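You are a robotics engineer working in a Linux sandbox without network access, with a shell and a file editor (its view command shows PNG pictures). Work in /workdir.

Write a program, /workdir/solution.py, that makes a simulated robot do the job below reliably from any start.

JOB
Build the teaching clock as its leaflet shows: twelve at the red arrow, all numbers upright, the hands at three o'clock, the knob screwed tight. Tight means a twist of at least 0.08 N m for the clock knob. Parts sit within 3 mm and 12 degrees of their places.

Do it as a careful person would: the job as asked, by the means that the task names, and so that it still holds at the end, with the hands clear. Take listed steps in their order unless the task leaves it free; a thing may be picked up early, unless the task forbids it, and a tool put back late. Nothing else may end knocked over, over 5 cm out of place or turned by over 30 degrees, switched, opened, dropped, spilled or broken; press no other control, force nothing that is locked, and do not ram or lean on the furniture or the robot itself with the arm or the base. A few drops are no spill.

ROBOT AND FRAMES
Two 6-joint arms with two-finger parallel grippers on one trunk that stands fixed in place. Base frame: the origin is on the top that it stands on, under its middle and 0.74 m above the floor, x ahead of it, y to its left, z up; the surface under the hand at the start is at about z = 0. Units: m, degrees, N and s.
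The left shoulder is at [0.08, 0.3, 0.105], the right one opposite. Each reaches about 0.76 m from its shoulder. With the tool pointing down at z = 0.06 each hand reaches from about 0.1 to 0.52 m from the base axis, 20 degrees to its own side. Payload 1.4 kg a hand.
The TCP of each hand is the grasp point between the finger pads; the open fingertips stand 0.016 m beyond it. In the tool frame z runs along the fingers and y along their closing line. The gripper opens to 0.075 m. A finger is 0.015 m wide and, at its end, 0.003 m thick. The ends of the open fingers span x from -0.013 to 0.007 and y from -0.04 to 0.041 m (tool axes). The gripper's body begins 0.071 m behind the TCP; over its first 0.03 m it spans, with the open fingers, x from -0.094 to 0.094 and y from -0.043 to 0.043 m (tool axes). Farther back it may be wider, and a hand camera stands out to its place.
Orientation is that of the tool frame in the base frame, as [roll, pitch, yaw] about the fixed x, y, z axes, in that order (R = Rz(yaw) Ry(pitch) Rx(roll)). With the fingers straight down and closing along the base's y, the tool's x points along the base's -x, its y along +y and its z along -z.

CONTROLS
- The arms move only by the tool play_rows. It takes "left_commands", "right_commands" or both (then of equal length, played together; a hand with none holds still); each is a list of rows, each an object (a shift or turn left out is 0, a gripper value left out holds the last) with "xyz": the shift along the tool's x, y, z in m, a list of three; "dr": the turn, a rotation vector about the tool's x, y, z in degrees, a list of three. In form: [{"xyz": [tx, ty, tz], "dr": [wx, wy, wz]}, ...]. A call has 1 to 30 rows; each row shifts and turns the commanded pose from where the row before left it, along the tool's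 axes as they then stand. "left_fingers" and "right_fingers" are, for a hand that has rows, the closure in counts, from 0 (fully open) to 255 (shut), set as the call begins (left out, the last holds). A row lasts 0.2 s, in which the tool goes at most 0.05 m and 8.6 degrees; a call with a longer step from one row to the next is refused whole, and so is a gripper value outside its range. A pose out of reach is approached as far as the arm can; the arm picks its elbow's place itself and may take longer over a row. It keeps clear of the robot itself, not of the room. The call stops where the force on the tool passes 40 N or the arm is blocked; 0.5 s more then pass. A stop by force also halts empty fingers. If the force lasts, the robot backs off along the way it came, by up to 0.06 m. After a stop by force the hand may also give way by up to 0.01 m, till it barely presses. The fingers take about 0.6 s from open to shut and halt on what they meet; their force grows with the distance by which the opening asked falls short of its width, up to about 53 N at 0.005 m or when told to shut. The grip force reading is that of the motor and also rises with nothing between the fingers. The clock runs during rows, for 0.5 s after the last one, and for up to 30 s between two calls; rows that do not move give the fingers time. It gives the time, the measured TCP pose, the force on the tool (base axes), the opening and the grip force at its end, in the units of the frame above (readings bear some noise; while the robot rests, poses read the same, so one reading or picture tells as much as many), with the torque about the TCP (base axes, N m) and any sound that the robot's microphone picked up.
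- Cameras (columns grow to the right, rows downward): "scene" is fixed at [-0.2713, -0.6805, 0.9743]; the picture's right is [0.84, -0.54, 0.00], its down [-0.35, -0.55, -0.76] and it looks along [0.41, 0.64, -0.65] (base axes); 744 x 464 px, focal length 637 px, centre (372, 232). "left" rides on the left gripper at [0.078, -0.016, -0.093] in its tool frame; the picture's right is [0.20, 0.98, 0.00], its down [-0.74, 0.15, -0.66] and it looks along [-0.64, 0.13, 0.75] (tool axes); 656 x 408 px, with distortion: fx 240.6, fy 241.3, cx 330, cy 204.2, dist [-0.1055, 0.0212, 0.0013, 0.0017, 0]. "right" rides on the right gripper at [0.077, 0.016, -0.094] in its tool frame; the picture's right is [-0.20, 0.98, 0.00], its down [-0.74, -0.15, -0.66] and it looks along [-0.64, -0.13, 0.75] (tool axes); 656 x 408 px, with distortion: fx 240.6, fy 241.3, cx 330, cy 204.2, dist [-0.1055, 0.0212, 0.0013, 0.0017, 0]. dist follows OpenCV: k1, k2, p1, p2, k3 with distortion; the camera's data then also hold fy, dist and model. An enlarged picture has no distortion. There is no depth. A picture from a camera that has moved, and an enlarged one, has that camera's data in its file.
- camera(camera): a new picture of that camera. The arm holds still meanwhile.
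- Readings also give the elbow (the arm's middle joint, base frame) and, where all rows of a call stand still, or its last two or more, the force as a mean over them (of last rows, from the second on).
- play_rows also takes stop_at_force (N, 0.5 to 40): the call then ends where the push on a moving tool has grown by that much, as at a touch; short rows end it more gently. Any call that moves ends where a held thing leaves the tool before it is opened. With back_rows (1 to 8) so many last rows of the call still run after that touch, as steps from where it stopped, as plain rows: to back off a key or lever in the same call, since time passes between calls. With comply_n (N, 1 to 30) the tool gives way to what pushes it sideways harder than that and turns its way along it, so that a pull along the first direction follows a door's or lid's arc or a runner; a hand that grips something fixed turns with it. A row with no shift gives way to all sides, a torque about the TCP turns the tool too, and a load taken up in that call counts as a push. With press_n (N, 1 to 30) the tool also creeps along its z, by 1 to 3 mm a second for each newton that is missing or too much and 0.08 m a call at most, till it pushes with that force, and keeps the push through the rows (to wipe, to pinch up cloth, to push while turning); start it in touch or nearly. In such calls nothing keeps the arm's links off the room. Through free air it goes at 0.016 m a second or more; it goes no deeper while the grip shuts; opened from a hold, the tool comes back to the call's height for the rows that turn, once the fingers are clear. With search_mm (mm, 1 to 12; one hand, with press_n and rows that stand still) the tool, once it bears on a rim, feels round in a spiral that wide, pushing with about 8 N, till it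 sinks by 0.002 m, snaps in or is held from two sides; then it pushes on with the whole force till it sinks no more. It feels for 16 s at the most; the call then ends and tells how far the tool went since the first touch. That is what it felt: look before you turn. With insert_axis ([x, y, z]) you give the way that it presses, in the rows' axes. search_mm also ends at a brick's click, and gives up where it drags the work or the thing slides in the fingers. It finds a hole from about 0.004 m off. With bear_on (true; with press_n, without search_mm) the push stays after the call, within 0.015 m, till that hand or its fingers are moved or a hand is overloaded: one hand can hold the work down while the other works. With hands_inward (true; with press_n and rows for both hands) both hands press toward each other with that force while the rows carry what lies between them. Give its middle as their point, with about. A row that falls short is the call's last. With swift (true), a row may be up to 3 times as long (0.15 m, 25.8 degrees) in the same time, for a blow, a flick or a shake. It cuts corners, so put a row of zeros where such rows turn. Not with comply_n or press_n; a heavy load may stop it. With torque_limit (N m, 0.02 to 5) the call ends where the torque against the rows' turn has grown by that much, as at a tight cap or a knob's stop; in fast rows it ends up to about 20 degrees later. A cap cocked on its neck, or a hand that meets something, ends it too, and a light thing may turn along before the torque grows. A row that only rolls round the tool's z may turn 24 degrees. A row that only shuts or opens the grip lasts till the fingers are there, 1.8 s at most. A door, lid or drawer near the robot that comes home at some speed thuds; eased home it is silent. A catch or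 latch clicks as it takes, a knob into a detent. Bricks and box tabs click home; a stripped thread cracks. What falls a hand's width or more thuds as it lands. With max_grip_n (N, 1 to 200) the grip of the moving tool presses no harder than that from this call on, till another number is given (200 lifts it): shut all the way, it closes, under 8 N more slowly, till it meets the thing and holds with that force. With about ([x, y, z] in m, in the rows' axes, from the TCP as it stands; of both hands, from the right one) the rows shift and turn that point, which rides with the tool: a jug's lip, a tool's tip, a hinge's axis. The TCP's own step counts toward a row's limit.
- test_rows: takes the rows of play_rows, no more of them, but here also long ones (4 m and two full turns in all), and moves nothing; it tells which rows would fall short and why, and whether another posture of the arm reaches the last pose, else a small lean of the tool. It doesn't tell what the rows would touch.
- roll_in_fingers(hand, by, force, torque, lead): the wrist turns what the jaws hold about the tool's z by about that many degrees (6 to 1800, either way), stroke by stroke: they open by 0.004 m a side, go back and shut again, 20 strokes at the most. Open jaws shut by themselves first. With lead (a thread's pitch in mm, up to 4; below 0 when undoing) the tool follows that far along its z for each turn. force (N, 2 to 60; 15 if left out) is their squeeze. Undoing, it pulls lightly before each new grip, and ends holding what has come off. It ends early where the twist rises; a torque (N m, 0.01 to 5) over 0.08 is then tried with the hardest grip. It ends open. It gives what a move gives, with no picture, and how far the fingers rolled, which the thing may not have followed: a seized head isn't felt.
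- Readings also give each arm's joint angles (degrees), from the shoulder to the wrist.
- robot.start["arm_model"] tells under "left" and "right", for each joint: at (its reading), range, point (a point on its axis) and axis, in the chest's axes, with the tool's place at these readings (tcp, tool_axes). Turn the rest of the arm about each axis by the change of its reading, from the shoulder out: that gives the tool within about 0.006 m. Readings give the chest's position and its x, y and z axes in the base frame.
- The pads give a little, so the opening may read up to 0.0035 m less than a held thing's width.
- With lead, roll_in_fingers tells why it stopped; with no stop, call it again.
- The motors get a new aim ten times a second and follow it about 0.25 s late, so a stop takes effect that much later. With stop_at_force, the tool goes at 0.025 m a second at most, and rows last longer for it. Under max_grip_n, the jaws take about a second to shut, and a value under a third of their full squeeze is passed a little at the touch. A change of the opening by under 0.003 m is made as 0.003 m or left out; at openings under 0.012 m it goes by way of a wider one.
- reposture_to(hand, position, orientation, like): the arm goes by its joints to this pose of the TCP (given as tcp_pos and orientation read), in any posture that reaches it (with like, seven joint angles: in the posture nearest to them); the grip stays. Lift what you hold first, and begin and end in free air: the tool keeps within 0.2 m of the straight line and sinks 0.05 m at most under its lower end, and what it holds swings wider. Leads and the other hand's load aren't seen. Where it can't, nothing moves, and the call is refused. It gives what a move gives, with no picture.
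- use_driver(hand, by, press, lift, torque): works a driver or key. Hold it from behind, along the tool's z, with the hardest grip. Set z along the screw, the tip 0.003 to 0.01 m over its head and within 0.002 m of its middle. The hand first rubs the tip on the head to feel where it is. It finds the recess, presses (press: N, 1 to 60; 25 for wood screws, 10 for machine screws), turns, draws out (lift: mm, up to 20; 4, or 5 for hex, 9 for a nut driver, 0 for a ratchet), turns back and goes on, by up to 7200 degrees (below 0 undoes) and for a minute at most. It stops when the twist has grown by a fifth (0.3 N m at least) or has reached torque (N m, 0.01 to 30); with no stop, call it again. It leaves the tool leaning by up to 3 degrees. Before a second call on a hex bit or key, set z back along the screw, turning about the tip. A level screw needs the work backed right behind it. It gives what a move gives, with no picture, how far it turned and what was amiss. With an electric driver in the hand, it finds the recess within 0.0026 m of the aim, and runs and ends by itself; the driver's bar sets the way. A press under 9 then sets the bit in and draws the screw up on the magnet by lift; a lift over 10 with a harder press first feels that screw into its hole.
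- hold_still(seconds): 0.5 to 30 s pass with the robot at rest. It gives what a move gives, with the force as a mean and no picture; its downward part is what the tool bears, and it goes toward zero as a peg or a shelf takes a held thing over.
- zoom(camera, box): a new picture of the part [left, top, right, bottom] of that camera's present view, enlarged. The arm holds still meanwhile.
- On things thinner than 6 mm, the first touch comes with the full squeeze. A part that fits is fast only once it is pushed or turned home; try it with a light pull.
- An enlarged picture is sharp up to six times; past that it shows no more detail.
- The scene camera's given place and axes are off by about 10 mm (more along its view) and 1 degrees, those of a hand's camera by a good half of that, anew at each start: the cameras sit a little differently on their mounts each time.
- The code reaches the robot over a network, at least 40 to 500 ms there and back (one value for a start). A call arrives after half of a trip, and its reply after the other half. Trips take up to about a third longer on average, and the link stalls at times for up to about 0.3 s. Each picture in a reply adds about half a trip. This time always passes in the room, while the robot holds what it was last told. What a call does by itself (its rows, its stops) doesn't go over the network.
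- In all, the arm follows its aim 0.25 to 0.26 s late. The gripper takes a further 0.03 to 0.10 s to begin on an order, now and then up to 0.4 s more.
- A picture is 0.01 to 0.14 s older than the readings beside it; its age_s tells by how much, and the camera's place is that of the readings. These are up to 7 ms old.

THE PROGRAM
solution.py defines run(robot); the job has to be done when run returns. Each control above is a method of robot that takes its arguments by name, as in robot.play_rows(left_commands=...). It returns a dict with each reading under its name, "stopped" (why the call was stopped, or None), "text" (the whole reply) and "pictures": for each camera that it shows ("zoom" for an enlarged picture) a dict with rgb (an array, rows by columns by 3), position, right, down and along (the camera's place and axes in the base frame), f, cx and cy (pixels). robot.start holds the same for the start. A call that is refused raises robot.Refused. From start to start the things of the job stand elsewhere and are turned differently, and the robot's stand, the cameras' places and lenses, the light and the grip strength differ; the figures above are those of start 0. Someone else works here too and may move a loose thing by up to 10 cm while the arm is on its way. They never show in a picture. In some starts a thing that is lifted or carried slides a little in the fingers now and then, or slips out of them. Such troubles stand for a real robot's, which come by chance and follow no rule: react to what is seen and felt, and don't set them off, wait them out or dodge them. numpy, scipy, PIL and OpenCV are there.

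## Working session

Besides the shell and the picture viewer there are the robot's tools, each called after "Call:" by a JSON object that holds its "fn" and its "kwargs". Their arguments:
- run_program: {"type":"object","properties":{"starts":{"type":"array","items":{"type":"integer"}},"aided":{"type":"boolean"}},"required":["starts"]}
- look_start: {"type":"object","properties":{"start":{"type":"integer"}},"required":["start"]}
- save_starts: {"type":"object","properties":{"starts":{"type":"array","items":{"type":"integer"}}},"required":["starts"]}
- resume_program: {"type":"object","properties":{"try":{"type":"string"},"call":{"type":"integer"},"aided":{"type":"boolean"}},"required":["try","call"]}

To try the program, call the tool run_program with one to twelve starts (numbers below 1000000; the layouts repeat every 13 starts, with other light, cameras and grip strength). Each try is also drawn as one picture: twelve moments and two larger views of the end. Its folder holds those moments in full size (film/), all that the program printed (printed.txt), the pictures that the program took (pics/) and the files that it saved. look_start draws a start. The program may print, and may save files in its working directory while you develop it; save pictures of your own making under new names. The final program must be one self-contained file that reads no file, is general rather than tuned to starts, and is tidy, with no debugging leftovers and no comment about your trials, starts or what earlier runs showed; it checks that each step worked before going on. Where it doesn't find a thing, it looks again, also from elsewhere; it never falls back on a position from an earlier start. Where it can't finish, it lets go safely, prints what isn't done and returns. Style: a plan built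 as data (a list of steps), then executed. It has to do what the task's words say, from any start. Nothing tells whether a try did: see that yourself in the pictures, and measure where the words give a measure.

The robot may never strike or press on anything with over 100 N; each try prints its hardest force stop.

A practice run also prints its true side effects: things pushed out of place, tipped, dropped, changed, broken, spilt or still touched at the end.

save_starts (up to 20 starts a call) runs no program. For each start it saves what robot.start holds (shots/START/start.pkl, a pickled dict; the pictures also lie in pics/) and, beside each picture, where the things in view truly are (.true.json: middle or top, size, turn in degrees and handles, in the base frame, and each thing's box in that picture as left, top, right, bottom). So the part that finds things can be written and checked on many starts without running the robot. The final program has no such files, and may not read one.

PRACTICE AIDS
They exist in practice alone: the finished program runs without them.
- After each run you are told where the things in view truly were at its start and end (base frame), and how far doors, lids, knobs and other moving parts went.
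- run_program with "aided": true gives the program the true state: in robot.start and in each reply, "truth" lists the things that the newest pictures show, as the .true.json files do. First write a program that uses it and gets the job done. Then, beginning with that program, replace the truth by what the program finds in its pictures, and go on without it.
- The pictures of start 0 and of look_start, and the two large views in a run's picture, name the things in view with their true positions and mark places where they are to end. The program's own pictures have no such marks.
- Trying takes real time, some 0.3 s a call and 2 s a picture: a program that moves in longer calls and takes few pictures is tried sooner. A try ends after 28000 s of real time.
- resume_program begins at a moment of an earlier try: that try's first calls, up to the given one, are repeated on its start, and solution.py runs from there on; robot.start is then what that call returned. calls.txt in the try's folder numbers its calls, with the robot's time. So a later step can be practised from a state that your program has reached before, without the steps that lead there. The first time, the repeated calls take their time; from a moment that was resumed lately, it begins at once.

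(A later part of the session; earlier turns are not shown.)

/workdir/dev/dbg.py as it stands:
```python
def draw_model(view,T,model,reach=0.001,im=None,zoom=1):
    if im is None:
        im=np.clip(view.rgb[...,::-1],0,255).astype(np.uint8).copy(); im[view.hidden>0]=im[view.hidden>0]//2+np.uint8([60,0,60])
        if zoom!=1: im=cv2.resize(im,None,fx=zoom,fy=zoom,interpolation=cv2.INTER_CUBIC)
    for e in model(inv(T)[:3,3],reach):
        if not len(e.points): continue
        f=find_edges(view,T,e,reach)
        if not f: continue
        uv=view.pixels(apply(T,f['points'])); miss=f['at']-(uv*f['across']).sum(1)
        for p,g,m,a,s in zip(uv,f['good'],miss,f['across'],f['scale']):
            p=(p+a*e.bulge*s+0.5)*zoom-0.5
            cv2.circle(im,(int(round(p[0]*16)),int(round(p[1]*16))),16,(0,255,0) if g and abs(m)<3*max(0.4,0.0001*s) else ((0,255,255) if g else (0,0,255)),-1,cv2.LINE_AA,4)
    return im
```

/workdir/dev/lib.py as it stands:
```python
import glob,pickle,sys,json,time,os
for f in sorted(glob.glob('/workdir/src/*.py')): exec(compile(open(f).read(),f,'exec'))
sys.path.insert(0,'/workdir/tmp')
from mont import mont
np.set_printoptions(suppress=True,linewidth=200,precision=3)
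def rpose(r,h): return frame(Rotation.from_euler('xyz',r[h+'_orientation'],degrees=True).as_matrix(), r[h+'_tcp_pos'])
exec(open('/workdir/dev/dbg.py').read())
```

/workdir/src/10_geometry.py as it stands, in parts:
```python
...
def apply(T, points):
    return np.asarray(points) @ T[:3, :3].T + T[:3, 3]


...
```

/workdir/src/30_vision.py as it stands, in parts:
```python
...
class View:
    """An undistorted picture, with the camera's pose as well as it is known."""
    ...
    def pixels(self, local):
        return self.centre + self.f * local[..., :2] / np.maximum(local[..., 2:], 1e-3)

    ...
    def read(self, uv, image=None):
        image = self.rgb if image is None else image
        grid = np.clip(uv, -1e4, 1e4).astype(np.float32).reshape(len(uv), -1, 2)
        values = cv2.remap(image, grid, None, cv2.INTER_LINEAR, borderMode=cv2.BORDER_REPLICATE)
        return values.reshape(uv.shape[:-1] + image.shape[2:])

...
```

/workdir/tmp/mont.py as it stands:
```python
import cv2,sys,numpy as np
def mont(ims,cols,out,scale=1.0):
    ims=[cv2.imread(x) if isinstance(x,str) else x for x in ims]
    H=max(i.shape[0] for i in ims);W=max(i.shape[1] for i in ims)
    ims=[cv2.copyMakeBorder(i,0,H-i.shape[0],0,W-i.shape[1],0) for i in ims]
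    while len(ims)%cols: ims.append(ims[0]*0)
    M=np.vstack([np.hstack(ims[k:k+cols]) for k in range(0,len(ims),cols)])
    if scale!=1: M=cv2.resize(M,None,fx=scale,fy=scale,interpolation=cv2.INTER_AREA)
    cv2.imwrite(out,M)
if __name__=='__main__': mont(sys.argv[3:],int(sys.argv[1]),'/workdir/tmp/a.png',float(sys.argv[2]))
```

View /workdir/tmp/a.png

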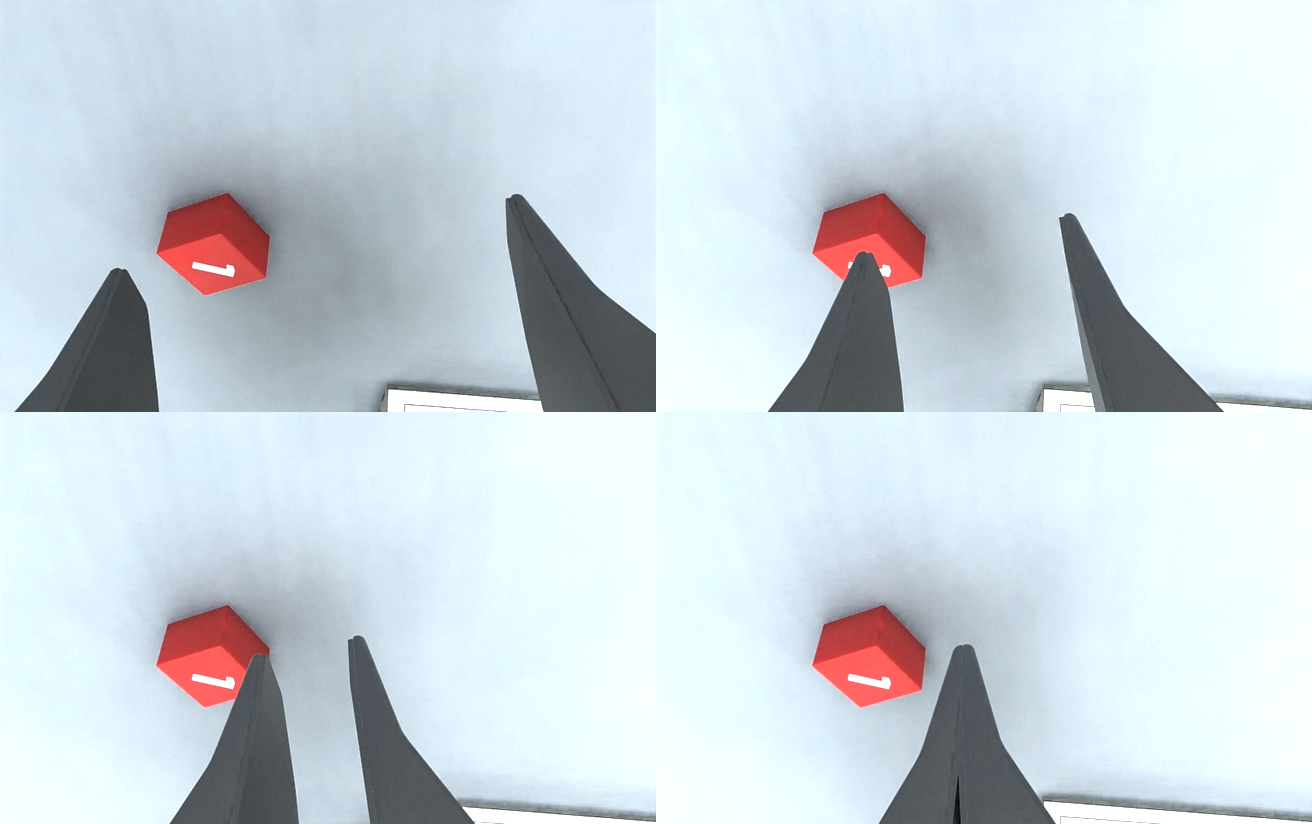

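```bash
cd /workdir; ls src dev tmp runs; cat > tmp/t.py <<'E'
exec(open('/workdir/dev/lib.py').read())
L=pickle.load(open('/workdir/runs/007_start0/log.pkl','rb'))
# triangulate finger corner points by hand (pixel coords read from the picture)
V={i:View(L[i][4]['pictures']['zoom']) for i in (64,66,68,70)}
T=rpose(L[64][3],'right'); X=inv(T)@V[64].given; print(X)
W={64:0.075,66:0.075*(1-128/255),68:0.075*(1-200/255),70:0.0}
pts={'L tip inner':{64:(126,270),66:(872-656,253),68:(266,655-412)},
     'L end far':{64:(148,306),66:(889-656,290),68:(282,695-412)},
     'R tip inner':{64:(506,199),66:(1060-656,217),68:(348,640-412)},
     'R knee':{64:(598,289),66:(1127-656,310),68:(402,735-412),70:(1002-656,745-412)},
     'L knee':{64:(42,385),66:(809-656,357),68:(207,757-412),70:(926-656,752-412)}}
for n,d in pts.items():
    s=-1 if n[0]=='L' else 1
    def res(p): return np.concatenate([V[i].pixels(apply(inv(X),p+[0,s*W[i]/2,0]))-uv for i,uv in d.items()])
    r=least_squares(res,np.array([0,0,0.01])); print(n,r.x*1000,r.fun)
E
python3 tmp/t.py
```

```text
dev:
dbg.py
kin0.py
lib.py

runs:
002_start1
003_start0
004_start0
006_start0
007_start0

src:
10_geometry.py
20_kit.py
30_vision.py

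tmp:
a.png
b.png
ba.py
bposes.pkl
bposes2.pkl
cal.py
col.py
kinlib.py
m.py
mont.py
ortho.py
rect.py
scenes0.png
scenes1.png
t.py
[[-0.203 -0.739 -0.643  0.078]
 [ 0.979 -0.153 -0.133  0.016]
 [ 0.    -0.656  0.755 -0.094]
 [ 0.     0.     0.     1.   ]]
L tip inner [ 7.876 -2.825  4.029] [ 0.035 -1.838 -0.878  0.227  0.834  1.557]
L end far [-2.407 -2.379  4.016] [-0.128 -1.412 -0.083  1.1    0.206  0.283]
R tip inner [ 9.636 -2.562  2.936] [ 0.273  0.998 -0.257  0.282 -0.023 -1.318]
R knee [ 10.457   4.981 -25.16 ] [ 1.543  3.424 -1.175  1.416 -2.156 -1.337  1.76  -3.711]
L knee [ 12.323  -7.43  -27.285] [-1.758 -9.669 -2.378  2.196  8.224  4.752 -4.144  2.35 ]
```

```bash
cd /workdir; ls -la . src dev tmp runs shots | head -150; cat src/10_geometry.py
```

```text
.:
total 44
drwxr-xr-x  9 agent agent 4096 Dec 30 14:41 .
drwxr-xr-x 22 root  root  4096 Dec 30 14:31 ..
drwxr-xr-x  2 agent agent 4096 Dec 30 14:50 dev
drwxr-xr-x  2 agent agent 4096 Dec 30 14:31 pics
drwxr-xr-x  7 agent agent 4096 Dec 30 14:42 runs
drwxr-xr-x 19 agent agent 4096 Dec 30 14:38 shots
-rw-r--r--  1 agent agent 6339 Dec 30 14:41 solution.py
drwxr-xr-x  2 agent agent 4096 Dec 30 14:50 src
drwxr-xr-x  3 agent agent 4096 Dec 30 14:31 start0
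drwxr-xr-x  2 agent agent 4096 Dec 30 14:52 tmp

dev:
total 20
drwxr-xr-x 2 agent agent 4096 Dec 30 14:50 .
drwxr-xr-x 9 agent agent 4096 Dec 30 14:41 ..
-rw-r--r-- 1 agent agent  823 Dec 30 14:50 dbg.py
-rw-r--r-- 1 agent agent 1901 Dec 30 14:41 kin0.py
-rw-r--r-- 1 agent agent  401 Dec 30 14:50 lib.py

runs:
total 28
drwxr-xr-x 7 agent agent 4096 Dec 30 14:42 .
drwxr-xr-x 9 agent agent 4096 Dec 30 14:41 ..
drwxr-xr-x 3 agent agent 4096 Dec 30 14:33 002_start1
drwxr-xr-x 4 agent agent 4096 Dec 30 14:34 003_start0
drwxr-xr-x 4 agent agent 4096 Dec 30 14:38 004_start0
drwxr-xr-x 4 agent agent 4096 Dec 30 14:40 006_start0
drwxr-xr-x 4 agent agent 4096 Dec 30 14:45 007_start0

shots:
total 76
drwxr-xr-x 19 agent agent 4096 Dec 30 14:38 .
drwxr-xr-x  9 agent agent 4096 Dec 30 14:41 ..
drwxr-xr-x  3 agent agent 4096 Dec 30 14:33 0
drwxr-xr-x  3 agent agent 4096 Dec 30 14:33 1
drwxr-xr-x  3 agent agent 4096 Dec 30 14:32 10
drwxr-xr-x  3 agent agent 4096 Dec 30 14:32 11
drwxr-xr-x  3 agent agent 4096 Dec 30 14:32 12
drwxr-xr-x  3 agent agent 4096 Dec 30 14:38 13
drwxr-xr-x  3 agent agent 4096 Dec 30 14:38 15
drwxr-xr-x  3 agent agent 4096 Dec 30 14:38 17
drwxr-xr-x  3 agent agent 4096 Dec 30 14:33 2
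drwxr-xr-x  3 agent agent 4096 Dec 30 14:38 20
drwxr-xr-x  3 agent agent 4096 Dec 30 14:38 22
drwxr-xr-x  3 agent agent 4096 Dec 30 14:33 3
drwxr-xr-x  3 agent agent 4096 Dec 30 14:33 4
drwxr-xr-x  3 agent agent 4096 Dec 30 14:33 5
drwxr-xr-x  3 agent agent 4096 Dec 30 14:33 6
drwxr-xr-x  3 agent agent 4096 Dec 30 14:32 7
drwxr-xr-x  3 agent agent 4096 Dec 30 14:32 8

src:
total 32
drwxr-xr-x 2 agent agent  4096 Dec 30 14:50 .
drwxr-xr-x 9 agent agent  4096 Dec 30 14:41 ..
-rw-r--r-- 1 agent agent  4911 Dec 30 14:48 10_geometry.py
-rw-r--r-- 1 agent agent  2234 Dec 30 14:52 20_kit.py
-rw-r--r-- 1 agent agent 11621 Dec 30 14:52 30_vision.py

tmp:
total 99100
drwxr-xr-x 2 agent agent     4096 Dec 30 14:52 .
drwxr-xr-x 9 agent agent     4096 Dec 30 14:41 ..
-rw-r--r-- 1 agent agent   955992 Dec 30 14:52 a.png
-rw-r--r-- 1 agent agent  1802563 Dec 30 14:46 b.png
-rw-r--r-- 1 agent agent     2904 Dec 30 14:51 ba.py
-rw-r--r-- 1 agent agent     3402 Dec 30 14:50 bposes.pkl
-rw-r--r-- 1 agent agent 92340770 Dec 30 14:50 bposes2.pkl
-rw-r--r-- 1 agent agent     2455 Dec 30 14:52 cal.py
-rw-r--r-- 1 agent agent     1770 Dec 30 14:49 col.py
-rw-r--r-- 1 agent agent     2188 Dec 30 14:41 kinlib.py
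-rw-r--r-- 1 agent agent      775 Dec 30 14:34 m.py
-rw-r--r-- 1 agent agent      600 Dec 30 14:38 mont.py
-rw-r--r-- 1 agent agent      869 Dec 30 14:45 ortho.py
-rw-r--r-- 1 agent agent      747 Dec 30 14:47 rect.py
-rw-r--r-- 1 agent agent  3227682 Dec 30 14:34 scenes0.png
-rw-r--r-- 1 agent agent  3084853 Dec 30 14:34 scenes1.png
-rw-r--r-- 1 agent agent      976 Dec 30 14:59 t.py
import cv2
import numpy as np
from scipy import ndimage
from scipy.optimize import least_squares
from scipy.spatial.transform import Rotation

# ---------------------------------------------------------------------------
# Frames
# ---------------------------------------------------------------------------

RAD = np.pi / 180


def turn(axis, angle):
    """Rotation matrices about x (0), y (1) or z (2); angle may be an array."""
    c, s = np.cos(angle), np.sin(angle)
    i, j = (axis + 1) % 3, (axis + 2) % 3
    R = np.zeros(np.shape(angle) + (3, 3))
    R[..., axis, axis] = 1
    R[..., i, i] = R[..., j, j] = c
    R[..., i, j], R[..., j, i] = -s, s
    return R


def frame(R=np.eye(3), p=(0, 0, 0)):
    R, p = np.asarray(R), np.asarray(p)
    T = np.zeros(np.broadcast_shapes(R.shape[:-2], p.shape[:-1]) + (4, 4))
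    T[..., :3, :3], T[..., :3, 3], T[..., 3, 3] = R, p, 1
    return T


def flat(x, y, yaw=0.0, z=0.0):
    return frame(turn(2, yaw), (x, y, z))


def inv(T):
    Rt = np.swapaxes(T[..., :3, :3], -1, -2)
    return frame(Rt, -(Rt @ T[..., :3, 3:])[..., 0])


def apply(T, points):
    return np.asarray(points) @ T[:3, :3].T + T[:3, 3]


def rotvec(R):
    return Rotation.from_matrix(R).as_rotvec()


def nudge(step):
    """Frame of a shift (first three) and a rotation vector (last three)."""
    return frame(Rotation.from_rotvec(step[..., 3:]).as_matrix(), step[..., :3])


def step_of(T):
    return np.concatenate([T[..., :3, 3], rotvec(T[..., :3, :3])], -1)


def shifted(T, dx=0.0, dy=0.0, dz=0.0):
    return frame(T[:3, :3], T[:3, 3] + (dx, dy, dz))


def yaw_of(T):
    return np.arctan2(T[1, 0] - T[0, 1], T[0, 0] + T[1, 1])


def tilt_of(T):
    return np.arccos(np.clip(T[2, 2], -1, 1))


def wrap(angle):
    return (angle + np.pi) % (2 * np.pi) - np.pi


def heading(angle):
    return np.stack([np.cos(angle), np.sin(angle)], -1)


def lift(xy, z):
    xy = np.asarray(xy, float)
    return np.concatenate([xy, np.broadcast_to(z, xy.shape[:-1])[..., None]], -1)


def norm(v):
    return np.linalg.norm(v, axis=-1)


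def unit(v):
    return v / np.maximum(norm(v), 1e-12)[..., None]


def tool_pose(point, yaw, lean=0.0):
    """Fingers down at point, the camera looking along yaw; lean tips them that way."""
    R = turn(2, yaw) @ turn(1, np.pi - np.asarray(lean))
    return frame(R, point)


# ---------------------------------------------------------------------------
# Arm kinematics
# ---------------------------------------------------------------------------

SIDES = {"left": 1, "right": -1}
JOINT_RANGE = RAD * np.array([[-148, 173], [-88, 118], [2, 175], [-88, 88], [2, 178], [-118, 118]])
MOUNT = np.array([0.06, 0.3, 0.105])
SHOULDER, UPPER_ARM, FOREARM, ELBOW_CRANK, WRIST = 0.02, 0.264, 0.245, 0.06, 0.074
TCP_OFFSET = np.array([0.044, 0.0, 0.1663])


def mount_of(side):
    return MOUNT * (1, SIDES[side], 1)


def links(side, q):
    """Frames of turret, upper arm, forearm, wrist, wrist pivot and tool at joint angles q."""
    s, q = SIDES[side], np.asarray(q)
    turret = frame(turn(2, -s * q[..., 0]), mount_of(side))
    upper = turret @ frame(turn(1, q[..., 1]), (SHOULDER, 0, 0))
    fore = upper @ frame(turn(1, q[..., 2]), (0, 0, UPPER_ARM))
    wrist = fore @ frame(turn(1, q[..., 3]), (-ELBOW_CRANK, 0, FOREARM))
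    pivot = wrist @ frame(turn(0, -s * (q[..., 4] - np.pi / 2)), (0, 0, WRIST))
    tool = pivot @ frame(turn(2, -s * q[..., 5])) @ frame(p=TCP_OFFSET)
    return turret, upper, fore, wrist, pivot, tool


def forward(side, q):
    return links(side, q)[-1]


def inverse(side, T):
    """Joint angles for tool poses T; NaN where the arm is too short."""
    s, R = SIDES[side], T[..., :3, :3]
    pivot = T[..., :3, 3] - R @ TCP_OFFSET - mount_of(side)
    azimuth = np.arctan2(pivot[..., 1], pivot[..., 0])
    local = turn(2, -azimuth) @ R
    pitch = np.arctan2(local[..., 0, 2], local[..., 2, 2]) % (2 * np.pi)
    swing = -np.arcsin(np.clip(local[..., 1, 2], -1, 1))
    rest = turn(0, -swing) @ turn(1, -pitch) @ local
    roll = np.arctan2(rest[..., 1, 0], rest[..., 0, 0])
    out = np.hypot(pivot[..., 0], pivot[..., 1]) - SHOULDER - WRIST * np.sin(pitch)
    up = pivot[..., 2] - WRIST * np.cos(pitch)
    fore = np.hypot(FOREARM, ELBOW_CRANK)
    cosine = (out ** 2 + up ** 2 - UPPER_ARM ** 2 - fore ** 2) / (2 * UPPER_ARM * fore)
    bend = np.arccos(np.where(abs(cosine) <= 1, cosine, np.nan))
    shoulder = np.arctan2(out, up) - np.arctan2(fore * np.sin(bend), UPPER_ARM + fore * cosine)
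    elbow = bend + np.arctan2(ELBOW_CRANK, FOREARM)
    return np.stack([-s * azimuth, shoulder, elbow, pitch - shoulder - elbow,
                     np.pi / 2 - s * swing, -s * roll], -1)


def joint_margin(q):
    """Distance to the nearest joint stop; negative when out of range or reach."""
    margin = np.minimum(q - JOINT_RANGE[:, 0], JOINT_RANGE[:, 1] - q).min(-1)
    return np.nan_to_num(margin, nan=-1.0)
```

```bash
cd /workdir; cat src/20_kit.py; cat src/30_vision.py; cat dev/lib.py dev/dbg.py
```

```text
# ---------------------------------------------------------------------------
# The kit, as its leaflet shows it. Twelve o'clock is +y in every part's frame.
# ---------------------------------------------------------------------------

BOARD_RADIUS, BOARD_TOP, BOARD_BEVEL = 0.1248, 0.018, 0.0012
DIAL_RADIUS, DIAL_TOP = 0.068, 0.0183
POCKET_RING, POCKET_FLOOR, POCKET_PLAY = 0.095, 0.008, 0.00065
POST_TOP = 0.049
ARROW = np.array([(0.0, 0.0638), (-0.0108, 0.0421), (0.0108, 0.0421)])


def ellipse(a, b, count=48):
    return heading(np.arange(count) * 2 * np.pi / count) * (a, b)


def box(a, b):
    return np.array([(a, b), (-a, b), (-a, -b), (a, -b)])


def edge_normals(outline):
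    along = unit(np.roll(outline, -1, 0) - outline)
    return along[:, ::-1] * (1, -1)


def grown(outline, by):
    """The anticlockwise polygon with every side moved outward."""
    after = edge_normals(outline)
    before = np.roll(after, 1, 0)
    return outline + by * (after + before) / (1 + (after * before).sum(1))[:, None]


def samples(outline, spacing, inset=0.0):
    """Points spread along a closed polygon, with the outward normal at each."""
    ends = np.roll(outline, -1, 0)
    length = norm(ends - outline)
    total = np.concatenate([[0], np.cumsum(length)])
    count = max(int(total[-1] / spacing), 4)
    at = (np.arange(count) + 0.5) * total[-1] / count
    side = np.searchsorted(total, at) - 1
    run = at - total[side]
    keep = (length[side] < 4 * inset) | ((run > inset) & (run < length[side] - inset))
    points = outline[side] + (ends - outline)[side] * (run / length[side])[:, None]
    return points[keep], edge_normals(outline)[side][keep]


OUTLINES = {
    "diamond": ellipse(0.0175, 0.0215, 4),
    "circle": ellipse(0.0165, 0.0165),
    "square": box(0.0145, 0.0145),
    "oblong": box(0.012, 0.018),
    "hexagon": ellipse(0.018, 0.018, 6),
    "oval": ellipse(0.0195, 0.0135),
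}
BLOCK_SHAPES = ["diamond", "circle", "square", "oblong", "hexagon", "oval",
                "circle", "diamond", "oblong", "hexagon", "oval", "square"]
BLOCK_COLOURS = ["red", "orange", "yellow", "green", "blue", "purple"] * 2


def pocket_centre(number):
    return POCKET_RING * heading(np.pi / 2 - number * np.pi / 6)


# ---------------------------------------------------------------------------
# Pictures, colours and edges
# ---------------------------------------------------------------------------

TINTS = {
    "grey": (0.0, 0.0), "wood": (0.168, 0.101), "red": (0.40, 0.012), "orange": (0.333, 0.122),
    "yellow": (0.23, 0.244), "green": (-0.152, 0.217), "blue": (-0.216, -0.2),
    "purple": (0.006, -0.204),
}


def tint(rgb):
    """Colour without its brightness, as a point in the hue plane."""
    r, g, b = np.moveaxis(rgb, -1, 0)
    return np.stack([r - (g + b) / 2, 0.866 * (g - b)], -1) / (r + g + b + 6)[..., None]


def likeness(tints, colour):
    """From 0 to 1: how much the tints look like that paint, in light or in shade."""
    aim = np.array(TINTS[colour])
    size = norm(aim)
    along = tints @ aim / size ** 2
    hue = abs(np.arctan2(tints[..., 1] * aim[0] - tints[..., 0] * aim[1], tints @ aim)) / RAD
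    if colour == "wood":
        return np.clip((along - 0.35) / 0.3, 0, 1) * np.clip((12 - hue) / 4, 0, 1)
    least, spread = {"orange": (0.52, 11), "yellow": (0.45, 11), "red": (0.35, 13)}.get(colour, (0.3, 28))
    return np.clip((along - least) / 0.25, 0, 1) * np.clip((spread - hue) / (0.4 * spread), 0, 1)


class View:
    """An undistorted picture, with the camera's pose as well as it is known."""

    def __init__(self, picture, balance=(1, 1, 1)):
        self.rgb = picture["rgb"].astype(np.float32) * np.float32(balance)
        self.f = picture["f"]
        self.centre = np.array([picture["cx"], picture["cy"]]) - 0.5
        self.size = np.array(self.rgb.shape[1::-1])
        axes = np.array([picture["right"], picture["down"], picture["along"]]).T
        self.given = frame(Rotation.from_matrix(axes).as_matrix(), picture["position"])
        self.pose = self.given
        self.hidden = np.zeros(self.rgb.shape[:2], np.uint8)

    def pixels(self, local):
        return self.centre + self.f * local[..., :2] / np.maximum(local[..., 2:], 1e-3)

    def project(self, points):
        return self.pixels(apply(inv(self.pose), points))

    def rays(self, uv):
        return lift((np.asarray(uv) - self.centre) / self.f, 1.0) @ self.pose[:3, :3].T

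    def ground(self, uv, z):
        """Where the rays through these pixels meet the level z."""
        rays, eye = self.rays(uv), self.pose[:3, 3]
        return eye + rays * ((z - eye[2]) / np.minimum(rays[..., 2], -1e-3))[..., None]

    def inside(self, uv, border=0):
        return ((uv >= border) & (uv <= self.size - 1 - border)).all(-1)

    def visible(self, uv):
        return self.inside(uv) & (self.read(uv, self.hidden) == 0)

    def read(self, uv, image=None):
        image = self.rgb if image is None else image
        grid = np.clip(uv, -1e4, 1e4).astype(np.float32).reshape(len(uv), -1, 2)
        values = cv2.remap(image, grid, None, cv2.INTER_LINEAR, borderMode=cv2.BORDER_REPLICATE)
        return values.reshape(uv.shape[:-1] + image.shape[2:])

    def hide(self, points):
        """Marks the picture as covered by the convex body with these corners."""
        local = apply(inv(self.pose), points)
        if local[:, 2].min() > 0.005:
            hull = cv2.convexHull(np.round(self.pixels(local)).astype(np.int32))
            cv2.fillConvexPoly(self.hidden, hull, 255)

    def scale(self, point):
        """Pixels a metre at that point."""
        return self.f / apply(inv(self.pose), point)[..., 2]


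class Edges:
    """Points on a thing's edges, in its own frame, all of one look.

    contrast maps colours to a value that is high inside; accept judges the colours found
    inside and outside; a line is a dark stroke; bulge is the radius of a rounded edge.
    """

    def __init__(self, points, outward, along, contrast, accept=None, weight=1.0, line=False, bulge=0.0):
        self.points, self.outward, self.along = points, outward, along
        self.contrast, self.accept = contrast, accept
        self.weight, self.line, self.bulge = weight, line, bulge


def level_edges(points, normals, z, *look, **more):
    outward = lift(normals, 0.0)
    return Edges(lift(points, z), outward, np.cross((0, 0, 1), outward), *look, **more)


def find_edges(view, T, edges, reach):
    """Looks across each edge for where it truly lies; T is the thing in the camera's frame."""
    local = apply(T, edges.points)
    uv = view.pixels(local)
    along = unit(view.pixels(local + 1e-4 * edges.along @ T[:3, :3].T) - uv)
    across = along[:, ::-1] * (1, -1)
    outward = view.pixels(local + 1e-4 * edges.outward @ T[:3, :3].T) - uv
    across *= np.where((across * outward).sum(1) < 0, -1, 1)[:, None]
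    scale = view.f / np.maximum(local[:, 2], 0.01)
    swell = edges.bulge * scale
    seen = (local[:, 2] > 0.02) & view.inside(uv, 5) & view.visible(uv + across * swell[:, None])
    if not seen.any():
        return None
    uv, along, across, scale, swell = uv[seen], along[seen], across[seen], scale[seen], swell[seen]
    pitch = np.maximum(np.maximum(reach * scale / 14, 0.00012 * scale), 0.7)
    half = int(np.clip(np.ceil((reach * scale / pitch).max()), 2, 14))
    steps = np.arange(-half - 5, half + 6)
    line = uv[:, None] + across[:, None] * (swell[:, None] + pitch[:, None] * steps)[..., None]
    colours = sum(view.read(line + along[:, None] * (k * pitch)[:, None, None]) for k in (-1.2, 0, 1.2)) / 3
    value = edges.contrast(colours)
    kernel = [1, 1, 0, -1, -2, -1, 0, 1, 1] if edges.line else [1, 1, 0.7, 0, -0.7, -1, -1]
    response = ndimage.correlate1d(value, np.array(kernel) / 2.7, axis=1)[:, 5:-5]
    best = np.argmax(response * (1 - 0.4 * (steps[5:-5] / half) ** 2), 1)
    rows = np.arange(len(uv))
    window = best[:, None] + np.arange(11)
    near = colours[rows[:, None], window]
    inner, outer = near[:, :2].mean(1), near[:, -2:].mean(1)
    if edges.line:
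        depth = np.maximum((inner + outer).sum(1)[:, None] / 2 - near[:, 1:-1].sum(2), 0) ** 2
        fine = depth @ np.arange(-4, 5) / (depth.sum(1) + 1e-6)
    else:
        step = inner - outer
        share = ((near[:, 2:-2] - outer[:, None]) * step[:, None]).sum(2) / ((step ** 2).sum(1)[:, None] + 1e-6)
        fine = np.clip(share, -0.3, 1.3).sum(1) - 3.5
    offset = pitch * (steps[5 + best] + fine)
    good = (response[rows, best] > 0.3) & (abs(fine) < 2) & view.visible(line[rows[:, None], window]).all(1)
    if edges.accept:
        good &= edges.accept(inner, outer)
    return {"points": edges.points[seen], "across": across, "scale": scale, "good": good,
            "at": (uv * across).sum(1) + offset, "weight": np.full(len(uv), edges.weight)}


class Fit:
    """A thing's pose in the camera's frame, with its information matrix and its support."""

    def __init__(self, pose, information, support, count, scatter):
        self.pose, self.information = pose, information
        self.support, self.count, self.scatter = support, count, scatter


def fit_pose(view, model, T, reaches, prior=None):
    """Pulls the model's edges onto those in the picture.

    T is the thing in the camera's frame; prior(T) gives further residuals, in units of
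    their own uncertainty.
    """
    probes = nudge(np.eye(6) * 1e-5)
    for reach in reaches:
        found = [find_edges(view, T, e, reach) for e in model(inv(T)[:3, 3], reach) if len(e.points)]
        found = [f for f in found if f]
        if not found:
            return None
        data = {key: np.concatenate([f[key] for f in found]) for key in found[0]}
        expected = data["weight"].sum()
        if data["good"].sum() < 12:
            return None
        data = {key: values[data["good"]] for key, values in data.items()}
        noise = np.maximum(0.4, 0.0001 * data["scale"])
        limit = np.maximum(0.8 * reach * data["scale"], 3 * noise)
        trust = data["weight"] * min(1.0, 40 / len(noise)) / np.maximum(noise, limit / 8) ** 2

        def misses(pose):
            return (view.pixels(apply(pose, data["points"])) * data["across"]).sum(1) - data["at"]

        for attempt in range(5):
            miss = misses(T)
            J = np.stack([misses(T @ p) - miss for p in probes], 1) / 1e-5
            cut = np.maximum(limit * (1.6 - 0.25 * attempt), 3 * noise)
            w = trust * np.maximum(1 - (miss / cut) ** 2, 0) ** 2
            information = J.T @ (w[:, None] * J)
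            H, g = information + np.diag([1e2] * 3 + [1.0] * 3), J.T @ (w * miss)
            if prior:
                extra = prior(T)
                K = np.stack([prior(T @ p) - extra for p in probes], 1) / 1e-5
                H, g = H + K.T @ K, g + K.T @ extra
            T = T @ nudge(-np.linalg.solve(H, g))
    miss = misses(T)
    close = abs(miss) < 3 * noise
    scatter = np.sqrt(np.mean((miss[close] / data["scale"][close]) ** 2)) if close.any() else 1.0
    return Fit(T, information, data["weight"][close].sum() / expected, int(close.sum()), scatter)


def near_pose(expected, shift, angle):
    """A prior that holds a pose near the expected one (tolerances along its own axes)."""
    back = inv(expected)
    tolerance = np.concatenate([np.broadcast_to(shift, 3), np.broadcast_to(angle, 3)])
    return lambda T: step_of(back @ T) / tolerance


def brightness(colours):
    """Log brightness, scaled so that a clear step is about 1."""
    return np.log(colours.sum(-1) + 20) / 0.35


def is_plain(colours):
    return norm(tint(colours)) < 0.08


def is_wood(colours):
    return likeness(tint(colours), "wood") > 0.5


# ---------------------------------------------------------------------------
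# The board in a picture
# ---------------------------------------------------------------------------

def woodness(colours):
    return np.clip(tint(colours) @ TINTS["wood"] / norm(TINTS["wood"]) ** 2, 0, 1.2)


def board_model(empty):
    """Edges of the board, with the pockets of the numbers in empty."""
    def paper(inner, outer):
        return is_plain(inner) & is_plain(outer)

    def ticks(radius, directions):
        return level_edges(radius * directions, directions[:, ::-1] * (1, -1), DIAL_TOP,
                           lambda c: 2 * brightness(c), paper, line=True, weight=2.0)

    around = heading(np.arange(180) * 2 * RAD)
    minutes = heading(np.arange(60) * 6 * RAD)
    hours = np.delete(minutes[::5], 3, 0)
    dial = level_edges(DIAL_RADIUS * around, around, DIAL_TOP, lambda c: -woodness(c),
                       lambda a, b: is_plain(a) & is_wood(b) & (a.sum(1) > b.sum(1)))
    arrow = level_edges(*samples(ARROW, 0.002, 0.002), DIAL_TOP, lambda c: likeness(tint(c), "red"),
                        lambda a, b: is_plain(b))
    fixed = [dial, arrow, ticks(0.0595, hours), ticks(0.061, hours)]
    walls, facing = np.zeros((0, 2)), np.zeros((0, 2))
    for number in empty:
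        points, normals = samples(grown(OUTLINES[BLOCK_SHAPES[number - 1]], POCKET_PLAY), 0.004, 0.002)
        walls, facing = np.vstack([walls, points + pocket_centre(number)]), np.vstack([facing, normals])

    def model(eye, reach):
        away = ((eye[:2] - BOARD_RADIUS * around) * around).sum(1) < 0
        rim = level_edges(BOARD_RADIUS * around, around, np.where(away, BOARD_TOP - BOARD_BEVEL, BOARD_BEVEL),
                          woodness, lambda a, b: is_wood(a) & is_plain(b), weight=0.4)
        shown = ((walls - eye[:2]) * facing).sum(1) > 0.2 * eye[2]
        pockets = level_edges(walls[shown], facing[shown], BOARD_TOP - BOARD_BEVEL, lambda c: -2 * brightness(c),
                              lambda a, b: is_wood(a) & is_wood(b), weight=0.6)
        return fixed + [rim, pockets] + ([ticks(0.0642, minutes)] if reach < 0.0025 else [])
    return model
import glob,pickle,sys,json,time,os
for f in sorted(glob.glob('/workdir/src/*.py')): exec(compile(open(f).read(),f,'exec'))
sys.path.insert(0,'/workdir/tmp')
from mont import mont
np.set_printoptions(suppress=True,linewidth=200,precision=3)
def rpose(r,h): return frame(Rotation.from_euler('xyz',r[h+'_orientation'],degrees=True).as_matrix(), r[h+'_tcp_pos'])
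exec(open('/workdir/dev/dbg.py').read())
def draw_model(view,T,model,reach=0.001,im=None,zoom=1):
    if im is None:
        im=np.clip(view.rgb[...,::-1],0,255).astype(np.uint8).copy(); im[view.hidden>0]=im[view.hidden>0]//2+np.uint8([60,0,60])
        if zoom!=1: im=cv2.resize(im,None,fx=zoom,fy=zoom,interpolation=cv2.INTER_CUBIC)
    for e in model(inv(T)[:3,3],reach):
        if not len(e.points): continue
        f=find_edges(view,T,e,reach)
        if not f: continue
        uv=view.pixels(apply(T,f['points'])); miss=f['at']-(uv*f['across']).sum(1)
        for p,g,m,a,s in zip(uv,f['good'],miss,f['across'],f['scale']):
            p=(p+a*e.bulge*s+0.5)*zoom-0.5
            cv2.circle(im,(int(round(p[0]*16)),int(round(p[1]*16))),16,(0,255,0) if g and abs(m)<3*max(0.4,0.0001*s) else ((0,255,255) if g else (0,0,255)),-1,cv2.LINE_AA,4)
    return im
```

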